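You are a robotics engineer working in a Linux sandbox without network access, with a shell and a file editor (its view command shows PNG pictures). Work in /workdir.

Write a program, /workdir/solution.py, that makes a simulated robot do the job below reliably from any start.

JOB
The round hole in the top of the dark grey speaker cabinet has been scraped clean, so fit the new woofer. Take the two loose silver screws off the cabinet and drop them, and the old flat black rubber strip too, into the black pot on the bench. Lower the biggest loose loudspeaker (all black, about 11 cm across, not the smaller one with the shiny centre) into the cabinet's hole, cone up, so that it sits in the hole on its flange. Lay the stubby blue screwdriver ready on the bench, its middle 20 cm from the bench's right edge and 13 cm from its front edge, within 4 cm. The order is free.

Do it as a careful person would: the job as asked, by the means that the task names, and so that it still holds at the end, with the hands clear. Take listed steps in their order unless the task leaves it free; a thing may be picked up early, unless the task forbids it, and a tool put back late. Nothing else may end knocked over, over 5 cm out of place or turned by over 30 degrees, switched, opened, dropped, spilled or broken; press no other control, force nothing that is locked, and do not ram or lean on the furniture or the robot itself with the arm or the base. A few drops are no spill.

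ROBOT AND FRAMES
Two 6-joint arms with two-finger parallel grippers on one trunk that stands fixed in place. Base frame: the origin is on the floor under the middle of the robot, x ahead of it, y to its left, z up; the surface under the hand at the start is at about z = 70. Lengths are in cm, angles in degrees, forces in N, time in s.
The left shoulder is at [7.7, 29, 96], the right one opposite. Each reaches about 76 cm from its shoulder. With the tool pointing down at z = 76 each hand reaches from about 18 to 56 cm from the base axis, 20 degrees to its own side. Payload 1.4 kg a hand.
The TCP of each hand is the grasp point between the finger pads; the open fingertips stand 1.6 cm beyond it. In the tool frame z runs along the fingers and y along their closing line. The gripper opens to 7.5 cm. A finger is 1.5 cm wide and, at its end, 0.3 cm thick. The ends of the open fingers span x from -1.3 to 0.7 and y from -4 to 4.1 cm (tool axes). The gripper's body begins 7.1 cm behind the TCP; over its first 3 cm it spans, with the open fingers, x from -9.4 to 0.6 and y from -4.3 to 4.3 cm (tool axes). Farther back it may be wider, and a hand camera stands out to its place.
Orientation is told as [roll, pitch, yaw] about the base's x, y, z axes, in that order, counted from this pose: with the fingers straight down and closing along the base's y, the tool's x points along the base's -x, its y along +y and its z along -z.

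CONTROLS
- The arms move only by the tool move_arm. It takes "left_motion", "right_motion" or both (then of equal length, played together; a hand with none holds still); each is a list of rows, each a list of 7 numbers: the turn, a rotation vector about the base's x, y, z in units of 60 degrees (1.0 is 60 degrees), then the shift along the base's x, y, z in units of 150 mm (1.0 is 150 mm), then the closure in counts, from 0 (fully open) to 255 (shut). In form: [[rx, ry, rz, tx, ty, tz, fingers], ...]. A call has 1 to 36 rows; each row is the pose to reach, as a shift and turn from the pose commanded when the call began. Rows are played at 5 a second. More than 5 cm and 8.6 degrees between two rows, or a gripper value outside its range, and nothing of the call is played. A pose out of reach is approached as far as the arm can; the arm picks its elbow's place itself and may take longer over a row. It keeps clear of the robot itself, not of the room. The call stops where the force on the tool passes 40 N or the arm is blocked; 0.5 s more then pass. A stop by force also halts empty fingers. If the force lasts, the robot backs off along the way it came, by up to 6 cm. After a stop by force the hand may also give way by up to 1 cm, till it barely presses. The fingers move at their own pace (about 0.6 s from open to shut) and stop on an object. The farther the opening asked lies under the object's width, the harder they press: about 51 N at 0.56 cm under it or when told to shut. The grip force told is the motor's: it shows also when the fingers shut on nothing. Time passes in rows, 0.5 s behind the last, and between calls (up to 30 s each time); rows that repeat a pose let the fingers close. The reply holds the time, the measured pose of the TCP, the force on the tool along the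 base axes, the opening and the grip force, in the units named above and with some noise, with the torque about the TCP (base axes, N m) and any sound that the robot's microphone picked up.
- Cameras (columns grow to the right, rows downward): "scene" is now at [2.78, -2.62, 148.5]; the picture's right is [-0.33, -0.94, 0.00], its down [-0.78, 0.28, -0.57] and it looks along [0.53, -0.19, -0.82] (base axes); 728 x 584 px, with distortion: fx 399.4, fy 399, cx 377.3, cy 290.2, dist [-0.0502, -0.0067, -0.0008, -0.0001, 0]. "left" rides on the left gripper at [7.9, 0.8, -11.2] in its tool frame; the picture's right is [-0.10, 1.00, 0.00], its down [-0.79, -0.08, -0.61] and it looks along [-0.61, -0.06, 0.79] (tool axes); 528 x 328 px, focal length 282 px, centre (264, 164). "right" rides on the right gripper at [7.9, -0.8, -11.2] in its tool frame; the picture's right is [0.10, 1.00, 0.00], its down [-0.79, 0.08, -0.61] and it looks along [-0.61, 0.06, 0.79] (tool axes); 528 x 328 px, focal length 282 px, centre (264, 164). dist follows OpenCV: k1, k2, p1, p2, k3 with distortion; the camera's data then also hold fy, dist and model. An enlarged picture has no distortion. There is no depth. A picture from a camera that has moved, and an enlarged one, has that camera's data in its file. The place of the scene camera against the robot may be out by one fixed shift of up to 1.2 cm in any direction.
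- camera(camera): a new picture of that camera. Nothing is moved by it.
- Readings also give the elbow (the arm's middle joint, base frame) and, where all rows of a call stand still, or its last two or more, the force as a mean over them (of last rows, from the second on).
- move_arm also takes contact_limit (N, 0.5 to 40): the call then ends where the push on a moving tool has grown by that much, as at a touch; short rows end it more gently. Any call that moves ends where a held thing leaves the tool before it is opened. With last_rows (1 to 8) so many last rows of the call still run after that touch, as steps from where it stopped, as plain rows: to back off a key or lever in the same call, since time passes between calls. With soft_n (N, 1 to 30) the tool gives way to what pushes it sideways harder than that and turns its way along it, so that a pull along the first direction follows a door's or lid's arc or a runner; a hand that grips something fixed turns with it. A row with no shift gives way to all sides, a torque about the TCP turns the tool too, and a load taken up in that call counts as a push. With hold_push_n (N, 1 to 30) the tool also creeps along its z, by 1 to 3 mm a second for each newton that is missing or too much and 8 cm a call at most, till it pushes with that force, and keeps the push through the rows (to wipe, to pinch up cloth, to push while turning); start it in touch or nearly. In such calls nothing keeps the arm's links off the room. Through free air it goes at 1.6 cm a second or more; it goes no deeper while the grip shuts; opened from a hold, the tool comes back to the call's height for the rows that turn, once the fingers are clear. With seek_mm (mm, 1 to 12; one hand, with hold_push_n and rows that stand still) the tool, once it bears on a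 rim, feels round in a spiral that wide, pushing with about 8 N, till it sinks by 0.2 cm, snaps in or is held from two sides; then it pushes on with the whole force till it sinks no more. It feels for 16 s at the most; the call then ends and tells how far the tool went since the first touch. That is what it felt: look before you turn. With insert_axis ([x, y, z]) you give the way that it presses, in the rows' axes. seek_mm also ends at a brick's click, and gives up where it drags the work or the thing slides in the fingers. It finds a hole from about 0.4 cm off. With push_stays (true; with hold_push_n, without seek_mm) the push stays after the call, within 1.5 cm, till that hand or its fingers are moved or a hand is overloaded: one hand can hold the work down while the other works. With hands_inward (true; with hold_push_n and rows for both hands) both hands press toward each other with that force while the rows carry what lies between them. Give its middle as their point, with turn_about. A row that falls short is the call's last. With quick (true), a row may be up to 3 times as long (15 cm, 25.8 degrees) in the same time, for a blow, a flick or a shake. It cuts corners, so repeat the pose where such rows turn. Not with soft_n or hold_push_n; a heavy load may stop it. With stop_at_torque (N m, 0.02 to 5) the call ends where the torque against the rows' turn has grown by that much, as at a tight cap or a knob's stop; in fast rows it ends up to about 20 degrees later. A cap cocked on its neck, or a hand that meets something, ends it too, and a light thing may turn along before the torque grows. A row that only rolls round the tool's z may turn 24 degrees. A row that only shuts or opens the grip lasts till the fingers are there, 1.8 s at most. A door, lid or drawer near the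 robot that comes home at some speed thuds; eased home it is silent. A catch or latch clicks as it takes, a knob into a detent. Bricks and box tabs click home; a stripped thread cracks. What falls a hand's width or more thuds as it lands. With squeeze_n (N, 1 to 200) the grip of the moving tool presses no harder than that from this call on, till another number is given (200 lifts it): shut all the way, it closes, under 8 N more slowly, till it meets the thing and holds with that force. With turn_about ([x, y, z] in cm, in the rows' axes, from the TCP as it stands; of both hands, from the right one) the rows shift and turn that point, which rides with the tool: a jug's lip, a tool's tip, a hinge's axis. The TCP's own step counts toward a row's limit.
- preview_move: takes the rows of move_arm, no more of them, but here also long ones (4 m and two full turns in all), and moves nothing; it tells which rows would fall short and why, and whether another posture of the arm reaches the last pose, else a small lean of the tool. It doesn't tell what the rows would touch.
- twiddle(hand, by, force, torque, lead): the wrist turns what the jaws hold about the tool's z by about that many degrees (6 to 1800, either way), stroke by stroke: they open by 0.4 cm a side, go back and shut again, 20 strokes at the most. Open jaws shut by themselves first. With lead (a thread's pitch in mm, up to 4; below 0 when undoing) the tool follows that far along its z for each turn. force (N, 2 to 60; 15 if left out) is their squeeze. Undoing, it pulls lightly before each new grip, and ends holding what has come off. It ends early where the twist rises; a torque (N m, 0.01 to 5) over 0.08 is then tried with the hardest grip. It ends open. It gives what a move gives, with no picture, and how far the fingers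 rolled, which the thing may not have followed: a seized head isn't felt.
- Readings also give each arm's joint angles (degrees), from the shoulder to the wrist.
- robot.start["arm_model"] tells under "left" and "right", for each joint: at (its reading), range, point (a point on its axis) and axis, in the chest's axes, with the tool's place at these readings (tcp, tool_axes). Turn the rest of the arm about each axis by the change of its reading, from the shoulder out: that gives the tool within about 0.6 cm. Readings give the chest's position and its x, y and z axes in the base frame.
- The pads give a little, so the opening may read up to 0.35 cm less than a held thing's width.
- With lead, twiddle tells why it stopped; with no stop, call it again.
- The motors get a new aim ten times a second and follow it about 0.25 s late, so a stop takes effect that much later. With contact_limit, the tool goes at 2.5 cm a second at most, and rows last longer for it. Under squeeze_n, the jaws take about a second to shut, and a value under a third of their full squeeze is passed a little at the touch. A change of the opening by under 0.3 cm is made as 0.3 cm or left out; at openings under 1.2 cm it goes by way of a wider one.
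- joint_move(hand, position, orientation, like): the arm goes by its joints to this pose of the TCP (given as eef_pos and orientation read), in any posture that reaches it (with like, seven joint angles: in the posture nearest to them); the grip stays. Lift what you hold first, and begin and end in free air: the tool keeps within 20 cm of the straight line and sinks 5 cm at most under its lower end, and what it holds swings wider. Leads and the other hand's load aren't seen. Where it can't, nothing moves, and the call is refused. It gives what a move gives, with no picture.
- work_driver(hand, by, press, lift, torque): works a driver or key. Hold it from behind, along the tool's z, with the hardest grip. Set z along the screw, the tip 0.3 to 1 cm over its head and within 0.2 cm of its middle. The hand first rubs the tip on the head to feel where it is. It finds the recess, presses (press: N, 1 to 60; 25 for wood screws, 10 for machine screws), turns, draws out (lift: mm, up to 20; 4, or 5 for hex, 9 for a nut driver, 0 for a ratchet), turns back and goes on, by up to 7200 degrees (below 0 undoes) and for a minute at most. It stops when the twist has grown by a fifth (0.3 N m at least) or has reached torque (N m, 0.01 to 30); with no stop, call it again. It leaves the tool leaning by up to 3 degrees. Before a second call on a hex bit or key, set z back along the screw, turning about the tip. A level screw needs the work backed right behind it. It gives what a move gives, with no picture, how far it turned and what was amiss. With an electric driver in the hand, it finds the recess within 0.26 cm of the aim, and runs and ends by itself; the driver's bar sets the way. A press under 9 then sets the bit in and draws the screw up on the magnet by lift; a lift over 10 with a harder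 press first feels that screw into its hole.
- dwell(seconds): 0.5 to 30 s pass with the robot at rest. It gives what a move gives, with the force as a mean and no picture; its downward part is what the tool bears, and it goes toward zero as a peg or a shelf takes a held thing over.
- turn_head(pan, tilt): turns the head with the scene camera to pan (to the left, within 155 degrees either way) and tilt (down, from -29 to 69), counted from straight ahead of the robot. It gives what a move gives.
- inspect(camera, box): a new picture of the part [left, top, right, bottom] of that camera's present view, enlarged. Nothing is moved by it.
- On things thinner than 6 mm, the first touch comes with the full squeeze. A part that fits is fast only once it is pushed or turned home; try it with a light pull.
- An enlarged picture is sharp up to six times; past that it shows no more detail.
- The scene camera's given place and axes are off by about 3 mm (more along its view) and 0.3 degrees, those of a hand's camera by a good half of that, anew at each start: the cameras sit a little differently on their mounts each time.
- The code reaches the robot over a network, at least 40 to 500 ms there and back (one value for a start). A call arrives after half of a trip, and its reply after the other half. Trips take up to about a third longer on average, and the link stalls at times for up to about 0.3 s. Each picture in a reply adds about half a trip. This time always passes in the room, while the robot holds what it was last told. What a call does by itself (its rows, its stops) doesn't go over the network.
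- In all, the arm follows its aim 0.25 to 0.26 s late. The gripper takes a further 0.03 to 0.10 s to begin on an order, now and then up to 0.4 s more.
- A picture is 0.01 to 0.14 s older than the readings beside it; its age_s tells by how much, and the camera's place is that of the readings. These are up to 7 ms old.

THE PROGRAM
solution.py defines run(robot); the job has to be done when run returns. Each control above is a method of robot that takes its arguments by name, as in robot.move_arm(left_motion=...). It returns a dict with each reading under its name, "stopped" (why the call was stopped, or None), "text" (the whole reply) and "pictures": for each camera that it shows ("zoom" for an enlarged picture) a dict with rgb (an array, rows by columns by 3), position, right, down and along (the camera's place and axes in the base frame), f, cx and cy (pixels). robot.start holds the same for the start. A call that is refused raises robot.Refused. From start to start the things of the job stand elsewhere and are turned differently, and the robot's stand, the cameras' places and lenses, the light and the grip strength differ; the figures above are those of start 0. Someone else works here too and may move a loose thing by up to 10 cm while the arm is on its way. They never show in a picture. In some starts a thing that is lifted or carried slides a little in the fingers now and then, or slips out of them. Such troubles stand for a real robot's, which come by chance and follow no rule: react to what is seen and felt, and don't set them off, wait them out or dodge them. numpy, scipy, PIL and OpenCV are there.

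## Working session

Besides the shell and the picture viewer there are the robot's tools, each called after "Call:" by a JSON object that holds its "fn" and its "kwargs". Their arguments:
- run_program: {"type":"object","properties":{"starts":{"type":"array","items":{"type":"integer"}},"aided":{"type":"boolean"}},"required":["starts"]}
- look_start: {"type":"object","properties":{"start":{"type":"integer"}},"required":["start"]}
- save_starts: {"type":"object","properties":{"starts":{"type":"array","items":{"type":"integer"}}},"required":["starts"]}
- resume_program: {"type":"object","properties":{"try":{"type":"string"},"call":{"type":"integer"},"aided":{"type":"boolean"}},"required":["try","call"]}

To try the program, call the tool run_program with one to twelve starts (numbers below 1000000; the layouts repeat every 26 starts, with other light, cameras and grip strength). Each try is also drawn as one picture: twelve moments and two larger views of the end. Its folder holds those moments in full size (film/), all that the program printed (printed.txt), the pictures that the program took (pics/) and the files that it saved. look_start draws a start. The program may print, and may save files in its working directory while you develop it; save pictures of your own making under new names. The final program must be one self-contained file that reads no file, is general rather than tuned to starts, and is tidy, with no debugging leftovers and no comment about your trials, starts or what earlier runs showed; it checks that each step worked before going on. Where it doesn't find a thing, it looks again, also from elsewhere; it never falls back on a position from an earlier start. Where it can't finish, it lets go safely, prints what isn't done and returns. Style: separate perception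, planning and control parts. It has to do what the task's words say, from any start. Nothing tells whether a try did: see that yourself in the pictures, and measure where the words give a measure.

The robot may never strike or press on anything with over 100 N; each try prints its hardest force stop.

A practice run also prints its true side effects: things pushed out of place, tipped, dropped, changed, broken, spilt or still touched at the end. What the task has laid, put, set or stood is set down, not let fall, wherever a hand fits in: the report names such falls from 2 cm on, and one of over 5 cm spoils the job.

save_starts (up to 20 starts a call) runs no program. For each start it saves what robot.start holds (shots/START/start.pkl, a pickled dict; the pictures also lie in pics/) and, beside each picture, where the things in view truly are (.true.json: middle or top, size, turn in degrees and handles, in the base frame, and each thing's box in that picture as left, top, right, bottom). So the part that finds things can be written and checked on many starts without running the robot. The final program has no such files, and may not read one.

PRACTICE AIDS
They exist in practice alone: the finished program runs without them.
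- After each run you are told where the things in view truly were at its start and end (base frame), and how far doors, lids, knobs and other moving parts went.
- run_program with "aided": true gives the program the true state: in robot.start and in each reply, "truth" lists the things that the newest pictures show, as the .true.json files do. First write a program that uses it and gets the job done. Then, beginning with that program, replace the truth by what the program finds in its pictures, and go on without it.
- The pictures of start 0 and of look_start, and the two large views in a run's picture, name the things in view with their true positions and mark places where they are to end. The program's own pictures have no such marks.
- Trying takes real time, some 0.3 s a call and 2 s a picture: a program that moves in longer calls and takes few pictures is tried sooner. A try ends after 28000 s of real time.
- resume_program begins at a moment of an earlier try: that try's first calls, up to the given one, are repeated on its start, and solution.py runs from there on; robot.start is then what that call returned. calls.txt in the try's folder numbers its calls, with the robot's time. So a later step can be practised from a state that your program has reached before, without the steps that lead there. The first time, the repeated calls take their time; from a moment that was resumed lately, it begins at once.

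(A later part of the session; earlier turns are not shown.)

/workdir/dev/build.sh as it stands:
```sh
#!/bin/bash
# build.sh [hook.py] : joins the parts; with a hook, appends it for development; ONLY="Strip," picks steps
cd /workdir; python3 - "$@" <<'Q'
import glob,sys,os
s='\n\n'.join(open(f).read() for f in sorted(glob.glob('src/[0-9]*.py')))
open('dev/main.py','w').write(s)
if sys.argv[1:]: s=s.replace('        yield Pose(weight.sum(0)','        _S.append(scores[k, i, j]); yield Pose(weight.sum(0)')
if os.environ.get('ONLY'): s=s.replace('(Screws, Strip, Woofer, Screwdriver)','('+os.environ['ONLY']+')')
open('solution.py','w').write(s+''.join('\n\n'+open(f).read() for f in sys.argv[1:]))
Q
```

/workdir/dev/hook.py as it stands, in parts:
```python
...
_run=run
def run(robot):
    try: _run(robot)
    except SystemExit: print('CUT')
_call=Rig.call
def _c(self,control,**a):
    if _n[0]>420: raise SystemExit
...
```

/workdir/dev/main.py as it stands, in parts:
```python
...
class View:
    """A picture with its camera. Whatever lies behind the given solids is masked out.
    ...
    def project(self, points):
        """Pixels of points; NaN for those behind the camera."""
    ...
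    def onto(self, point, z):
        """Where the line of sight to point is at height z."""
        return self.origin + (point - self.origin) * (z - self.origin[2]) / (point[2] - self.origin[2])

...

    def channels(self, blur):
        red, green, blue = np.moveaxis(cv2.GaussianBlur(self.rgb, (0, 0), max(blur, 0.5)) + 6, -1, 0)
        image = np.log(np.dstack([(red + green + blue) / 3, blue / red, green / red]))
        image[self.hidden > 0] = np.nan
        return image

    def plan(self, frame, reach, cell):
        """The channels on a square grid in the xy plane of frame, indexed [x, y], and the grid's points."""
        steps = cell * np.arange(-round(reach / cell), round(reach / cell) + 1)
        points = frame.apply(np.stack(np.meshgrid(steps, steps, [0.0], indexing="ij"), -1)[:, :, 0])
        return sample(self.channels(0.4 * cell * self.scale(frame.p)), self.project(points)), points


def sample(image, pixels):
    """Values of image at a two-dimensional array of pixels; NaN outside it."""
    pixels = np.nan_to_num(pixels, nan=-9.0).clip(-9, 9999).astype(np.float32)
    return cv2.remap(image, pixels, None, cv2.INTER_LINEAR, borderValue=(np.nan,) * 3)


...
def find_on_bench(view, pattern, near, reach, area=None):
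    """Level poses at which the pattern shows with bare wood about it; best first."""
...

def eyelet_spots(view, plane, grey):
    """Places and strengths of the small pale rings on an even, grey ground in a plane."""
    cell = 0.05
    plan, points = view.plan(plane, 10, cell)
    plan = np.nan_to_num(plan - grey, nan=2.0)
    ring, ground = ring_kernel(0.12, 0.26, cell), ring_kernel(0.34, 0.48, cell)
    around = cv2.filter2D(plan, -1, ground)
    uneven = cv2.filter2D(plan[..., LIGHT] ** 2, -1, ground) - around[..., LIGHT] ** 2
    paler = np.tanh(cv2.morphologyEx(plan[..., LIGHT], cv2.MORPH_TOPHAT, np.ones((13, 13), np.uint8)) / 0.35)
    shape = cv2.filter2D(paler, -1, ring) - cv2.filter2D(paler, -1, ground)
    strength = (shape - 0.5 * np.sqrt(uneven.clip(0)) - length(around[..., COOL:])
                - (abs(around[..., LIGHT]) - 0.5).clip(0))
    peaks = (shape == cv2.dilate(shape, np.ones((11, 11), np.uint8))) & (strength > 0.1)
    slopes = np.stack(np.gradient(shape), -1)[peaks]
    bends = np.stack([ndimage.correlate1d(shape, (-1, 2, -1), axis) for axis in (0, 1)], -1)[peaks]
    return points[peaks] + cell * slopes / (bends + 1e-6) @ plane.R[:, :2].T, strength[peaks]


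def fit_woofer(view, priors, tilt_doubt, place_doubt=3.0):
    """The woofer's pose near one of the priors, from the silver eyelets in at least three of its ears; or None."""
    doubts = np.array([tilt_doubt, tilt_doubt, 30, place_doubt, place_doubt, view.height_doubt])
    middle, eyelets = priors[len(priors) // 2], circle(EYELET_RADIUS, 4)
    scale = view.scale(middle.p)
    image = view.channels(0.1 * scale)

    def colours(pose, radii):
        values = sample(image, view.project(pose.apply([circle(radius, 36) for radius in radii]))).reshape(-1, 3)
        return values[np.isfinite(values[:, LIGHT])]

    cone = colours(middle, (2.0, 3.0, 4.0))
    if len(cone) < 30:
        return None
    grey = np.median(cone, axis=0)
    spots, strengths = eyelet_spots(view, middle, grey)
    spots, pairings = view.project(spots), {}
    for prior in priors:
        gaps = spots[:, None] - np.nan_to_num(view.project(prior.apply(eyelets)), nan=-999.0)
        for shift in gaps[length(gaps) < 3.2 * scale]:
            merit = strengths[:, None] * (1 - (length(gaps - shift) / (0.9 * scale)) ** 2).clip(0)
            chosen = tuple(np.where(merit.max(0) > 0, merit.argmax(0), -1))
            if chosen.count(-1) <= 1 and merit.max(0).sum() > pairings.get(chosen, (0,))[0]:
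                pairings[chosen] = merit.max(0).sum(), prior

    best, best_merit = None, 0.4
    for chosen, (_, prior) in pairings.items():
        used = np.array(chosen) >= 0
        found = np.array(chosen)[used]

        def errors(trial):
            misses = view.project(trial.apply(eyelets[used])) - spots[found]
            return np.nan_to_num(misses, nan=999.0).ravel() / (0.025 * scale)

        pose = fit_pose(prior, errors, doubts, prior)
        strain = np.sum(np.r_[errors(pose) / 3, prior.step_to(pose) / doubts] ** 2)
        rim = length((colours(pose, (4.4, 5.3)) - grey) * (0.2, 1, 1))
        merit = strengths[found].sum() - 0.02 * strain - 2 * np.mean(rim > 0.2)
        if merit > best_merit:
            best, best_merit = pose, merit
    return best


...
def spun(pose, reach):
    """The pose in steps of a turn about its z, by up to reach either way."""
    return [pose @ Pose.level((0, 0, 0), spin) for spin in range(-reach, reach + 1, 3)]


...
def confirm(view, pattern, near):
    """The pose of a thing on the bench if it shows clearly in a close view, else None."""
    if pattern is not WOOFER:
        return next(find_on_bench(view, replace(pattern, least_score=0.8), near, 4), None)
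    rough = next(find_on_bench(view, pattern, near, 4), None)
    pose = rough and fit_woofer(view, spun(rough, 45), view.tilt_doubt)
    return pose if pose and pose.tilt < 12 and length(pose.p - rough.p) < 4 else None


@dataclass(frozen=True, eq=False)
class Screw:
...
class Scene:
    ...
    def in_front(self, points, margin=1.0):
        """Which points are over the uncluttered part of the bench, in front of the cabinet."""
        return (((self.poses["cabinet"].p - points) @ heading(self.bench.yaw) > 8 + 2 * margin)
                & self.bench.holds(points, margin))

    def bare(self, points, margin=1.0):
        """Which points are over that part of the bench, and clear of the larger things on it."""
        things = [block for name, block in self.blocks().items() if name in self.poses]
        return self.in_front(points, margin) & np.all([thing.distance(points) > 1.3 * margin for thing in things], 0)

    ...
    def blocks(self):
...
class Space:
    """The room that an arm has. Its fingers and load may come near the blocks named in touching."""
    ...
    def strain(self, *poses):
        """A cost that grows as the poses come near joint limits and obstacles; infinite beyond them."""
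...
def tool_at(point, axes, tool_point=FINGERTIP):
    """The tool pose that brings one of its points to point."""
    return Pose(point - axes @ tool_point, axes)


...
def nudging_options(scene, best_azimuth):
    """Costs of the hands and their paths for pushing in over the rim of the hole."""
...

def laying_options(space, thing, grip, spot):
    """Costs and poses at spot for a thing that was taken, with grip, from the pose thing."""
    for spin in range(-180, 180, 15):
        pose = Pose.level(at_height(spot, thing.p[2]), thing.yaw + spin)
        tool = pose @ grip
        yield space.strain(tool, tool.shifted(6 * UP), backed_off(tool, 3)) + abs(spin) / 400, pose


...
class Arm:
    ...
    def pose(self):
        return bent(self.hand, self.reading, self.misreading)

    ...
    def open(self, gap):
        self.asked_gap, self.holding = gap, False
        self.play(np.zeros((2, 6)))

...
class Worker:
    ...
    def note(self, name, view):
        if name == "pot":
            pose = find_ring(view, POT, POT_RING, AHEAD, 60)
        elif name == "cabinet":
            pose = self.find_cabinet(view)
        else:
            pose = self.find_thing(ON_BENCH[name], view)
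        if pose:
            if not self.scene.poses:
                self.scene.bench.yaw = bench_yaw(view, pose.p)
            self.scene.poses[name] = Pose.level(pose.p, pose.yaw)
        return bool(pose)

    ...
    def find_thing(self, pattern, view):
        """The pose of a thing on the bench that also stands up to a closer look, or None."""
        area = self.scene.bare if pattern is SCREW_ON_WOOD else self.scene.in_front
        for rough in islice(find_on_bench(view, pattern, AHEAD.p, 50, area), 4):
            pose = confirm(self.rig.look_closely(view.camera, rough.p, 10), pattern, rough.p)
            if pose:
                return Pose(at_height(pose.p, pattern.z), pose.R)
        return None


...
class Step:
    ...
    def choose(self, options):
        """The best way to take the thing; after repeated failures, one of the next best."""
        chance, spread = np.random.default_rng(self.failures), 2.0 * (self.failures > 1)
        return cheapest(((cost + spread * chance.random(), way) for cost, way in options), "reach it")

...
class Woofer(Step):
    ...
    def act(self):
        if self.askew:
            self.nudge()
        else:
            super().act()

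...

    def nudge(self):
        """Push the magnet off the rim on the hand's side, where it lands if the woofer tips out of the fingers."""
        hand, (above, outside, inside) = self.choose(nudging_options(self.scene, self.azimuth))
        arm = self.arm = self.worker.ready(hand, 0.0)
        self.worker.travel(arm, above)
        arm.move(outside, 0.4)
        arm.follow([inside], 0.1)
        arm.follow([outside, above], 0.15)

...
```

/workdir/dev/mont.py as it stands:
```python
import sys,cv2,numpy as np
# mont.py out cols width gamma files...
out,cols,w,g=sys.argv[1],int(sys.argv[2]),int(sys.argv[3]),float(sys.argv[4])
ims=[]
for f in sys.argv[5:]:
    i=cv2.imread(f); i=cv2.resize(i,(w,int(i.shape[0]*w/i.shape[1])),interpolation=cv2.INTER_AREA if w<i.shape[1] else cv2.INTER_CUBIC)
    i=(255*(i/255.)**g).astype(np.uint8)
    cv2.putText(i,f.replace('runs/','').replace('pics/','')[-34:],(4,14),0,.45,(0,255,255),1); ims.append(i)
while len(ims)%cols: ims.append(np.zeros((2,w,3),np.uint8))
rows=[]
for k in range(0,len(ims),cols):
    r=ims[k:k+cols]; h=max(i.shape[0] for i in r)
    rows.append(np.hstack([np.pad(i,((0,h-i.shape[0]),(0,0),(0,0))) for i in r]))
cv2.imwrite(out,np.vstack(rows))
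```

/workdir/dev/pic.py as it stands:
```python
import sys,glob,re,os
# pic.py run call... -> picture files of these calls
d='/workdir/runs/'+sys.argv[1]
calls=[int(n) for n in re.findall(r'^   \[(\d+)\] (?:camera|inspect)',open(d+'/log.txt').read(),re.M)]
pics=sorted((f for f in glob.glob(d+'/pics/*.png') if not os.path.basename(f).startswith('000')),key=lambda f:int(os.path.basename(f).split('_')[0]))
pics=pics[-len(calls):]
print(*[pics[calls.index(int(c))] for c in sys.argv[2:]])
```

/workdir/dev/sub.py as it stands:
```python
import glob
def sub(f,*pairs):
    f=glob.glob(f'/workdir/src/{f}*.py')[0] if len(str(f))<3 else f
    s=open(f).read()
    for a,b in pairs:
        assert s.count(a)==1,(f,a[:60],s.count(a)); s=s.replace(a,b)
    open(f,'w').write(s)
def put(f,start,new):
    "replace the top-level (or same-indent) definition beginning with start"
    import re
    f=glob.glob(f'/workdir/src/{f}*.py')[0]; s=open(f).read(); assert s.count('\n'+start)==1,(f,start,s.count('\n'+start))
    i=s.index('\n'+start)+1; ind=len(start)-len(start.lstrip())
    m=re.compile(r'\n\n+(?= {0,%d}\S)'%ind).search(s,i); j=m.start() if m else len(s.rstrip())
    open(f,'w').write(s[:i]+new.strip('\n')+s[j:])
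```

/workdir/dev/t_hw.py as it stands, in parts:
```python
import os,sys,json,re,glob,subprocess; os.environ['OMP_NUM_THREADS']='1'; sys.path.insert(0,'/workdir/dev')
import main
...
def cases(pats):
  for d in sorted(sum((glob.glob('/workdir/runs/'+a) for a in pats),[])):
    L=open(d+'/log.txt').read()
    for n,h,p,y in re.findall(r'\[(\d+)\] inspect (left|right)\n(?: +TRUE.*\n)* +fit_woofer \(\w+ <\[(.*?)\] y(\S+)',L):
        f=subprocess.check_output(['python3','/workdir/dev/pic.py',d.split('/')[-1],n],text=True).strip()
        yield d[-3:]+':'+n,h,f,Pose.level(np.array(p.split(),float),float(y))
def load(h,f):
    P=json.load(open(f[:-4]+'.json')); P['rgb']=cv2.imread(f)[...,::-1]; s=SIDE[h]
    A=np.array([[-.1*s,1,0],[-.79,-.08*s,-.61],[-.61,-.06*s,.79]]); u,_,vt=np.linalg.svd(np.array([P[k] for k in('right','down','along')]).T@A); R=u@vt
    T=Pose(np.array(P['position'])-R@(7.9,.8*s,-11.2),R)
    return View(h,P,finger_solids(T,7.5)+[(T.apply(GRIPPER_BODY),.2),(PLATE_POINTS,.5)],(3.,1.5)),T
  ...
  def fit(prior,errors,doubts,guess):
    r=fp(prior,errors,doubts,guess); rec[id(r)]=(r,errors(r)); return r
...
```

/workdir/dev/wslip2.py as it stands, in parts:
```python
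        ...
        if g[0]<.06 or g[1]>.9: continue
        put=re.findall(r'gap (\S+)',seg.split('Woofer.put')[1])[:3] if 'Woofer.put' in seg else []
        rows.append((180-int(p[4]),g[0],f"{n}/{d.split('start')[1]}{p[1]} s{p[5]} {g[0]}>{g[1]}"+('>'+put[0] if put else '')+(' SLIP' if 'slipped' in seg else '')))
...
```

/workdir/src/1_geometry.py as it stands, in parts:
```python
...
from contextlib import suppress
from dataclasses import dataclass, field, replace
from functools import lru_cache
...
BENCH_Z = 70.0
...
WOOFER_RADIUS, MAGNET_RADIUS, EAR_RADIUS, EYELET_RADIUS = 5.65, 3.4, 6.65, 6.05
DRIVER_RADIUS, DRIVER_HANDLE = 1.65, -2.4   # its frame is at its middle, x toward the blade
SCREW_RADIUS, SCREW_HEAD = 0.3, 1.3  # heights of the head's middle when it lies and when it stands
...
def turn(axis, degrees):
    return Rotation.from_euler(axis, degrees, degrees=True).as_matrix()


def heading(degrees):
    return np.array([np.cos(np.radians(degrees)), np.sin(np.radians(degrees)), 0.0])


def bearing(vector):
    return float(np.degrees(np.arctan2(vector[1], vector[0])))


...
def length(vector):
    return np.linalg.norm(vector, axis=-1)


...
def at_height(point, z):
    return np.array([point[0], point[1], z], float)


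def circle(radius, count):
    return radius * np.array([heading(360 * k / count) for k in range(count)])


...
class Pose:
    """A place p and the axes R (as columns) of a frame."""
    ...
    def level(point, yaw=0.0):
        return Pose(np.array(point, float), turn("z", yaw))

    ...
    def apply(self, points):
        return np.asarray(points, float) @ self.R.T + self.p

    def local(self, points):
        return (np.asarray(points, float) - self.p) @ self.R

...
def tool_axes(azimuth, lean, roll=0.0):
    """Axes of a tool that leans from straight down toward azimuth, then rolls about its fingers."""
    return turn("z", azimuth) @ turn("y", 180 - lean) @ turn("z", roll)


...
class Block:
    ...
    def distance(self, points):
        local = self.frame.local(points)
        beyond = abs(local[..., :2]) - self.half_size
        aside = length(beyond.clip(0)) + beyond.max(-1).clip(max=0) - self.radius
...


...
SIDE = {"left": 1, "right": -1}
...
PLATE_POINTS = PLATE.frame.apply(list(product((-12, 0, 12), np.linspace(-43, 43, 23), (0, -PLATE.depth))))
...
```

```bash
cd /workdir; python dev/mont.py /tmp/m.png 3 480 0.55 $(python dev/pic.py 050_start183 6 77 87 96) $(python dev/pic.py 050_start236 86 170)
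```

```text
(no output)
```

View /tmp/m.png

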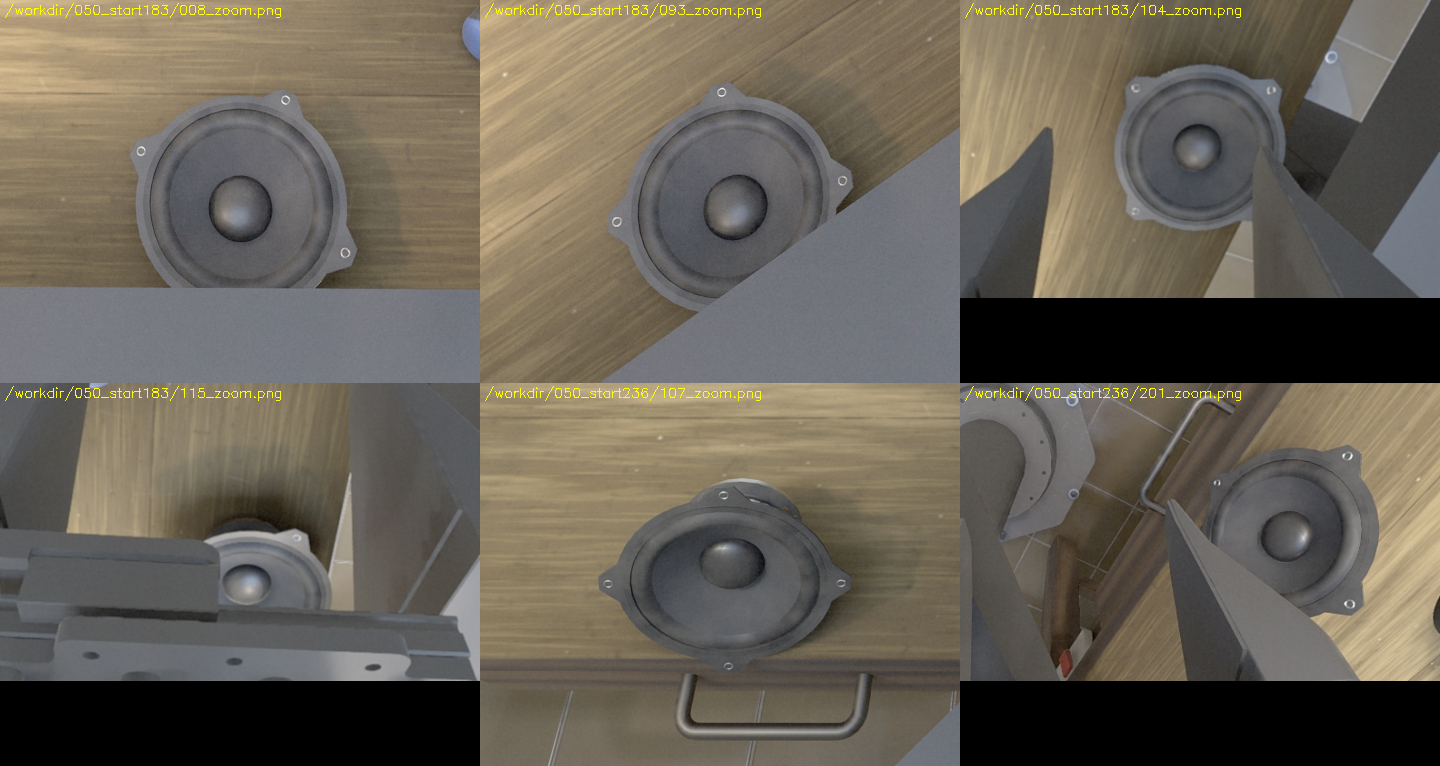

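```bash
cd /workdir; cat > /tmp/a.py <<'E'
import sys; sys.path.insert(0,'/workdir/dev')
from t_hw import *
def sc(f):
    P=json.load(open(f[:-4]+'.json')); P['rgb']=cv2.imread(f)[...,::-1]; return View('scene',P,[(PLATE_POINTS,1.)],(.3,.7))
d='/workdir/runs/050_start183/pics/'; out=[]
for v,p in((sc(d+'008_zoom.png'),(22.41,-2.34,74.8)),(load('right',d+'104_zoom.png')[0],(22.22,-3.32,74.8))):
    pr=Pose.level(p); im=v.rgb[...,::-1].copy(); im=(255*(im/255)**.55).astype(np.uint8); im[v.hidden>0,2]=200
    es=main.eyelet_spots
    def spy(*a):
        r=es(*a)
        for q,s in zip(v.project(r[0]),r[1]): cv2.circle(im,tuple(q.astype(int)),1,(0,255,0),-1); cv2.putText(im,f'{s:.2f}',tuple(q.astype(int)+8),0,.4,(0,255,0))
        return r
    main.eyelet_spots=spy; w=fit_woofer(v,spun(pr,45),v.tilt_doubt); main.eyelet_spots=es
    print(w and (w.p,w.tilt,w.yaw)); out.append(cv2.resize(im,None,fx=500/im.shape[0],fy=500/im.shape[0]))
cv2.imwrite('/tmp/m.png',np.hstack(out))
E
python /tmp/a.py
```

```text
None
None
```

View /tmp/m.png

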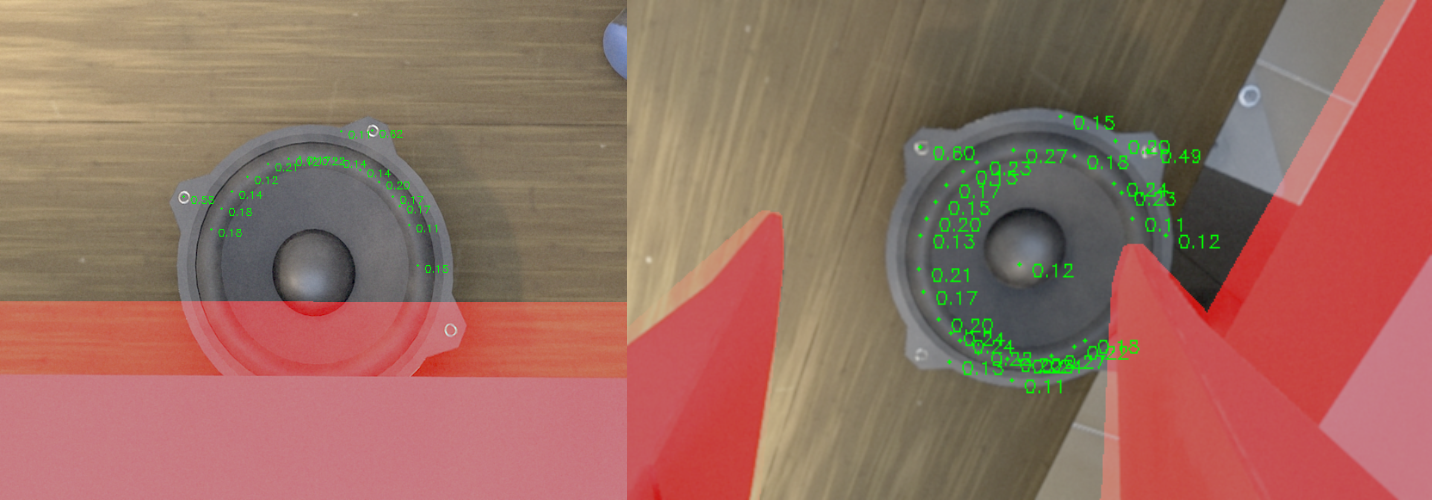

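```bash
cd /workdir; cat > dev/x8.py <<'E'
import sys; sys.path.insert(0,'/workdir/dev')
from t_hw import *
out=[]
for a in sys.argv[1:]:
    n,s=a.split('/'); d=glob.glob(f'/workdir/runs/{int(n):03d}_start{s}')[0]; L=open(d+'/log.txt').read()
    m=list(re.finditer(r'-> \[([^\]]*)\] az(\S+)/\S+ F \[.*\] gap (\S+).*\n(?:.*(?:turn_head|camera|TRUE).*\n)*.*\[(\d+)\] inspect scene\n(?:.*TRUE.*\n)*(?:.*fit_woofer.*None\n)*.*fit_woofer.*-> <\[(.*?)\]',L.split('Woofer.put')[-1]))[0]
    f=subprocess.check_output(['python3','/workdir/dev/pic.py',d.split('/')[-1],m[4]],text=True).strip()
    P=json.load(open(f[:-4]+'.json')); P['rgb']=cv2.imread(f); v=View('scene',P)
    fr=Pose.level(np.array(m[5].split(),float),float(m[2])); g=np.stack(np.meshgrid(np.linspace(0,-9,230),np.linspace(5.5,-5.5,280),[0.],indexing='ij'),-1)[:,:,0]
    im=np.nan_to_num(sample(v.rgb,v.project(fr.apply(g)))); im=(255*(im/np.percentile(im,97)).clip(0,1)**.7).astype(np.uint8)
    cv2.putText(im,a+' '+m[3],(3,14),0,.5,(0,255,255)); out.append(im)
cv2.imwrite('/tmp/m.png',np.vstack([np.hstack(out[i:i+5]) for i in range(0,len(out),5)]))
E
python dev/x8.py 50/154 50/172 40/146 42/150 46/170  50/191 49/182 40/139 42/154 40/144 36/130 46/171 40/143 42/148 36/133
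```

```text
(no output)
```

View /tmp/m.png

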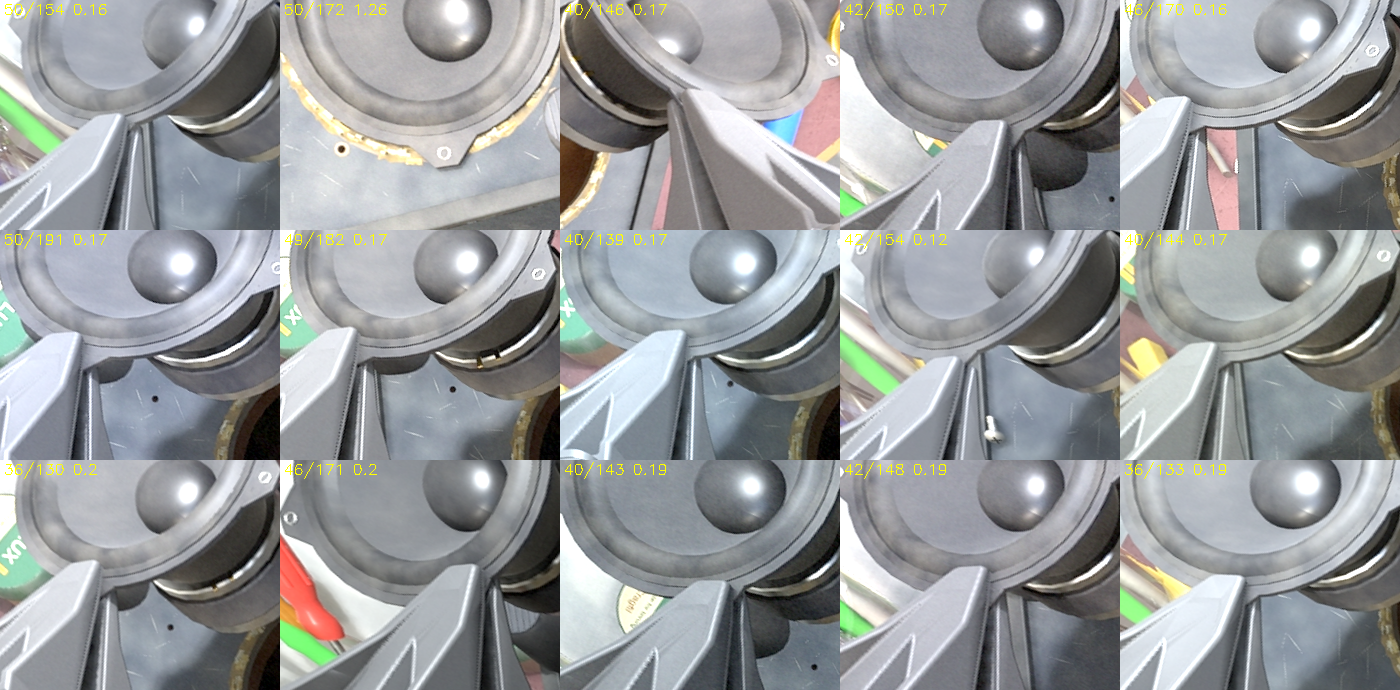

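```bash
cd /workdir; python - <<'E'
import sys; sys.path.insert(0,'dev')
from sub import *
sub('2',('''    def channels(self, blur):
''','''    def unmasked(self):
        view = copy(self)
        view.hidden = np.zeros_like(self.hidden)
        return view

    def channels(self, blur):
'''),("plan, points = view.plan(plane, 10, cell)","plan, points = view.unmasked().plan(plane, 10, cell)"),
('''def fit_woofer(view, priors, tilt_doubt, place_doubt=3.0):
    """The woofer's pose near one of the priors, from the silver eyelets in at least three of its ears; or None."""
''','''def woofer_fits(view, priors, tilt_doubt, place_doubt=3.0):
    """Merits and poses of the woofer near the priors, from the silver eyelets in at least three of its ears."""
'''),('''    if len(cone) < 30:
        return None
''','''    if len(cone) < 30:
        return
'''),('''    best, best_merit = None, 0.4
    for chosen''','''    for chosen'''),
('''        merit = strengths[found].sum() - 0.02 * strain - 2 * np.mean(rim > 0.2)
        if merit > best_merit:
            best, best_merit = pose, merit
    return best
''','''        yield strengths[found].sum() - 0.02 * strain - 2 * np.mean(rim > 0.2), pose


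def best_fit(fits, least_merit):
    return max([(least_merit, None), *fits], key=lambda fit: fit[0])[1]


def fit_woofer(view, priors, tilt_doubt, place_doubt=3.0):
    """The woofer's pose near one of the priors, or None."""
    return best_fit(woofer_fits(view, priors, tilt_doubt, place_doubt), 0.4)


def fit_toppled_woofer(view, near):
    """The woofer's pose if it lies on its side with its face in view, else None."""
    priors = [Pose(view.onto(near, TOPPLED_Z), turn("yz", (TOPPLED_TILT, azimuth))) for azimuth in range(0, 360, 15)]
    facing_camera = [prior for prior in priors if prior.local(view.origin)[2] > 0]
    return best_fit((fit for prior in facing_camera for fit in woofer_fits(view, spun(prior, 45), 5)), 0.7)
'''))
sub('1',("from dataclasses","from copy import copy\nfrom dataclasses"),
("DRIVER_RADIUS, DRIVER_HANDLE","TOPPLED_Z, TOPPLED_TILT = BENCH_Z + 5.3, 60  # of that frame when it lies on its side\nDRIVER_RADIUS, DRIVER_HANDLE"))
E
bash dev/build.sh dev/hook.py
cat > /tmp/a.py <<'E'
import sys,time; sys.path.insert(0,'/workdir/dev')
from t_hw import *
def sc(f):
    P=json.load(open(f[:-4]+'.json')); P['rgb']=cv2.imread(f)[...,::-1]; return View('scene',P,[(PLATE_POINTS,1.)],(.3,.7))
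bf=main.best_fit
def spy(f,l):
    f=sorted(f,key=lambda x:-x[0]); print([f'{m:.1f} t{p.tilt:.0f} a{bearing(p.R[:,2]):.0f}' for m,p in f[:3]],end=' '); return bf(f,l)
main.best_fit=spy
for d,k in (('050_start183',slice(0,2)),('050_start236',slice(2,10))):
  L=open(f'/workdir/runs/{d}/log.txt').read()
  for n,p in re.findall(r'\[(\d+)\] inspect scene\n(?: +TRUE.*\n)*.*find_on_bench.*\n +fit_woofer \(\w+ <\[(.*?)\]',L)[k]:
    v=sc(subprocess.check_output(['python3','/workdir/dev/pic.py',d,n],text=True).strip()); p=np.array(p.split(),float); print(d,n,p,end=' '); t=time.time()
    fit_woofer(v,spun(Pose.level(p),45),.3); w=fit_toppled_woofer(v,p); print(w and w.p,round(time.time()-t))
E
python /tmp/a.py
```

```text
050_start183 6 [22.41 -2.34 74.8 ] ['1.8 t0 a-14'] ['0.9 t63 a-166', '0.8 t50 a-179', '0.8 t63 a-164'] [23.43 -1.87 73.63] 72
050_start183 7 [41.55 26.38 74.8 ] [] ['0.6 t57 a92', '0.5 t62 a87', '0.5 t56 a91'] None 9
050_start236 62 [ 28.44 -22.8   74.8 ] ['2.4 t0 a107', '1.8 t0 a93', '1.6 t0 a108'] ['1.4 t49 a138', '1.4 t59 a137', '1.4 t62 a116'] [ 28.64 -23.01  74.11] 102
050_start236 67 [ 28.44 -22.81  74.8 ] ['2.4 t0 a107', '1.8 t0 a100', '1.6 t0 a103'] ['1.4 t49 a138', '1.3 t59 a136', '1.3 t62 a116'] [ 28.65 -23.02  74.08] 110
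050_start236 86 [33.91 -1.25 74.8 ] ['-1.1 t0 a40', '-3.4 t0 a12'] ['2.1 t60 a143', '2.1 t60 a143', '1.7 t60 a143'] [33.13 -0.98 75.88] 32
050_start236 87 [ 51.65 -15.64  74.8 ] [] ['0.3 t66 a46', '0.3 t66 a50', '0.3 t66 a46'] None 5
050_start236 90 [33.79 -1.37 74.8 ] ['-2.0 t0 a6'] ['2.0 t60 a143', '1.8 t60 a143', '1.6 t60 a143'] [33.11 -1.14 75.91] 25
050_start236 91 [ 51.31 -15.8   74.8 ] [] ['0.2 t67 a-65', '0.2 t66 a-64', '0.1 t71 a-64'] None 3
050_start236 94 [33.76 -1.22 74.8 ] ['-2.1 t0 a-168', '-2.2 t0 a45', '-2.3 t0 a-83'] ['2.1 t60 a143', '2.1 t60 a143', '1.6 t60 a143'] [33.12 -0.91 75.89] 41
050_start236 95 [ 51.58 -15.5   74.8 ] [] ['0.3 t62 a24', '0.3 t62 a41', '0.3 t57 a25'] None 6
```

```bash
cd /workdir; python - <<'E'
import sys; sys.path.insert(0,'dev')
from sub import *
sub('2',("def eyelet_spots(view, plane, grey):","def eyelet_spots(view, plane, grey, least_strength):"),
("(strength > 0.1)","(strength > least_strength)"),
("def woofer_fits(view, priors, tilt_doubt, place_doubt=3.0):","def woofer_fits(view, priors, tilt_doubt, place_doubt, least_strength):"),
("eyelet_spots(view, middle, grey)","eyelet_spots(view, middle, grey, least_strength)"),
("woofer_fits(view, priors, tilt_doubt, place_doubt), 0.4)","woofer_fits(view, priors, tilt_doubt, place_doubt, 0.1), 0.4)"),
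("woofer_fits(view, spun(prior, 45), 5)), 0.7)","woofer_fits(view, spun(prior, 45), 5, 3, 0.3)), 1.2)"),
('''    pose = rough and fit_woofer(view, spun(rough, 45), view.tilt_doubt)
    return pose if pose and pose.tilt < 12 and length(pose.p - rough.p) < 4 else None
''','''    pose = rough and fit_woofer(view, spun(rough, 45), view.tilt_doubt)
    if pose and pose.tilt < 12 and length(pose.p - rough.p) < 4:
        return pose
    return rough and fit_toppled_woofer(view, rough.p)
'''),
('''def fit_toppled_woofer(view, near):''','''def toppled(pose):
    return pose.tilt > TOPPLED_TILT / 2


def fit_toppled_woofer(view, near):'''))
sub('5',("self.scene.poses[name] = Pose.level(pose.p, pose.yaw)","self.scene.poses[name] = pose if toppled(pose) else Pose.level(pose.p, pose.yaw)"),
("else self.scene.in_front","else self.scene.beside_pot"))
sub('3',('''    def bare(self, points, margin=1.0):
''','''    def beside_pot(self, points):
        """Which points are over that part of the bench, and not in the pot."""
        return self.in_front(points) & ("pot" not in self.poses or self.blocks()["pot"].distance(points) > 0)

    def bare(self, points, margin=1.0):
'''),('''def laying_options(''','''def righting_options(scene, woofer):
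    """Costs of the hands and their paths for tipping a toppled woofer back by the top of its flange."""
    face = bearing(woofer.R[:, 2])
    for hand, skew, lean in product(SIDE, range(-180, 180, 15), range(0, 41, 10)):
        path = [tool_at(at_height(woofer.p + out * heading(face), TOPPLED_Z + height), tool_axes(face + skew, -lean))
                for out, height in ((3, 9), (2, 3.7), (-7, 3.7))]
        yield Space(hand, scene.blocks(), 0.0, ("woofer",)).strain(*path) + abs(skew) / 100, (hand, path)


def laying_options('''))
sub('6',('''        if self.askew:
            self.nudge()
        else:
''','''        if self.askew:      # where it tips out of the fingers, its magnet lands on the rim on the hand's side
            self.push(nudging_options(self.scene, self.azimuth))
        elif toppled(self.scene.poses[self.name]):
            self.push(righting_options(self.scene, self.scene.poses[self.name]))
        else:
'''),('''    def nudge(self):
        """Push the magnet off the rim on the hand's side, where it lands if the woofer tips out of the fingers."""
        hand, (above, outside, inside) = self.choose(nudging_options(self.scene, self.azimuth))
''','''    def push(self, options):
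        hand, (above, outside, inside) = self.choose(options)
'''))
sub('/workdir/dev/hook.py',("'nudge'","'push'"),("def run(robot):\n","def run(robot):\n    global camera_shift\n    if robot.start['time_s']>1:\n        camera_shift=lambda *a:np.zeros(3); robot.start['pictures']={h:robot.camera(camera=h)['pictures'][h] for h in SIDE}\n"))
E
ONLY="Woofer," bash dev/build.sh dev/hook.py; python /tmp/a.py
```

```text
050_start183 6 [22.41 -2.34 74.8 ] ['1.8 t0 a-14'] ['0.8 t37 a164'] None 3
050_start183 7 [41.55 26.38 74.8 ] [] [] None 3
050_start236 62 [ 28.44 -22.8   74.8 ] ['2.4 t0 a107', '1.8 t0 a93', '1.6 t0 a108'] ['1.6 t49 a138', '1.4 t49 a138', '1.4 t49 a138'] [ 28.64 -23.01  74.12] 4
050_start236 67 [ 28.44 -22.81  74.8 ] ['2.4 t0 a107', '1.8 t0 a100', '1.6 t0 a103'] ['1.6 t49 a138', '1.4 t49 a138', '1.4 t49 a138'] [ 28.65 -23.02  74.08] 4
050_start236 86 [33.91 -1.25 74.8 ] ['-1.1 t0 a40', '-3.4 t0 a12'] ['2.1 t60 a143', '2.1 t60 a143', '1.7 t60 a143'] [33.13 -0.98 75.88] 3
050_start236 87 [ 51.65 -15.64  74.8 ] [] [] None 3
050_start236 90 [33.79 -1.37 74.8 ] ['-2.0 t0 a6'] ['2.0 t60 a143', '1.8 t60 a143', '1.6 t60 a143'] [33.11 -1.14 75.91] 3
050_start236 91 [ 51.31 -15.8   74.8 ] [] [] None 2
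050_start236 94 [33.76 -1.22 74.8 ] ['-2.1 t0 a-168', '-2.2 t0 a45', '-2.3 t0 a-83'] ['2.1 t60 a143', '2.1 t60 a143', '1.6 t60 a143'] [33.12 -0.91 75.89] 3
050_start236 95 [ 51.58 -15.5   74.8 ] [] [] None 2
```

Call:
{"fn": "resume_program", "kwargs": {"try": "050_start236", "call": 82, "aided": true}}

```text
start 236: the program ran to its end; ended at 347 s after 49 calls; force stops 0; side effects: none; picture: runs/051_start236/film.png
truly, at the start (base frame, cm): black rubber strip middle [31.9, -1.7, 70.1], turned 88.0 degrees; black pot top [52.3, -16.1, 70.4], turned 13.0 degrees; old screw middle [45.5, -41.0, 87.6], turned -135.0 degrees; new four-inch woofer middle [27.7, -22.8, 72.4], turned 159.0 degrees; stubby screwdriver middle [19.1, -38.5, 71.6], turned -93.0 degrees; repair bench top top [68.1, -11.8, 70.0], turned -135.0 degrees; subwoofer cabinet middle [44.8, -48.1, 80.8], turned -99.0 degrees; pink repair ticket middle [39.0, -37.3, 70.1], its own corners [[42.3, -35.6, 70.0], [36.4, -34.6, 70.0], [35.7, -39.1, 70.0], [41.6, -40.0, 70.0]], 100% lying open; red speaker wire middle [54.0, -39.2, 72.3]; black speaker wire middle [54.2, -38.9, 72.4]; black flat screwdriver middle [39.4, -64.3, 72.9], turned -128.0 degrees; low black pot middle [52.3, -16.1, 74.3], turned 13.0 degrees
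truly, at the end (base frame, cm): black rubber strip middle [32.0, -1.7, 70.1], turned 86.0 degrees; new four-inch woofer middle [42.8, -47.3, 84.8], turned -154.0 degrees; stubby screwdriver middle [19.1, -38.5, 71.6], turned -93.0 degrees; repair bench top top [68.1, -11.8, 70.0], turned -135.0 degrees; subwoofer cabinet middle [44.9, -48.1, 80.8], turned -99.0 degrees; black flat screwdriver middle [39.4, -64.3, 72.9], turned -128.0 degrees; pink repair ticket middle [39.0, -37.3, 70.1], its own corners [[42.3, -35.6, 70.0], [36.4, -34.6, 70.0], [35.7, -39.1, 70.0], [41.6, -40.0, 70.0]], 100% lying open
truly, parts that move: radio volume knob turns from 0 (shut) to 270 (open) degrees: 0 at the start, 0 to 0 on the way, 0 at the end; right bench drawer slides from 0 (shut) to 280 (open) mm: 0 at the start, 0 to 0 on the way, 0 at the end; radio tuning knob turns from 0 (shut) to 270 (open) degrees: 0 at the start, 0 to 0 on the way, 0 at the end; radio tone knob turns from 0 (shut) to 270 (open) degrees: 0 at the start, 0 to 0 on the way, 0 at the end; lighter key slides from 0 (shut) to 4 (open) mm: -0 at the start, -0 to -0 on the way, -0 at the end
```

```bash
cd /workdir; bash dev/build.sh dev/hook.py
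```

```text
(no output)
```

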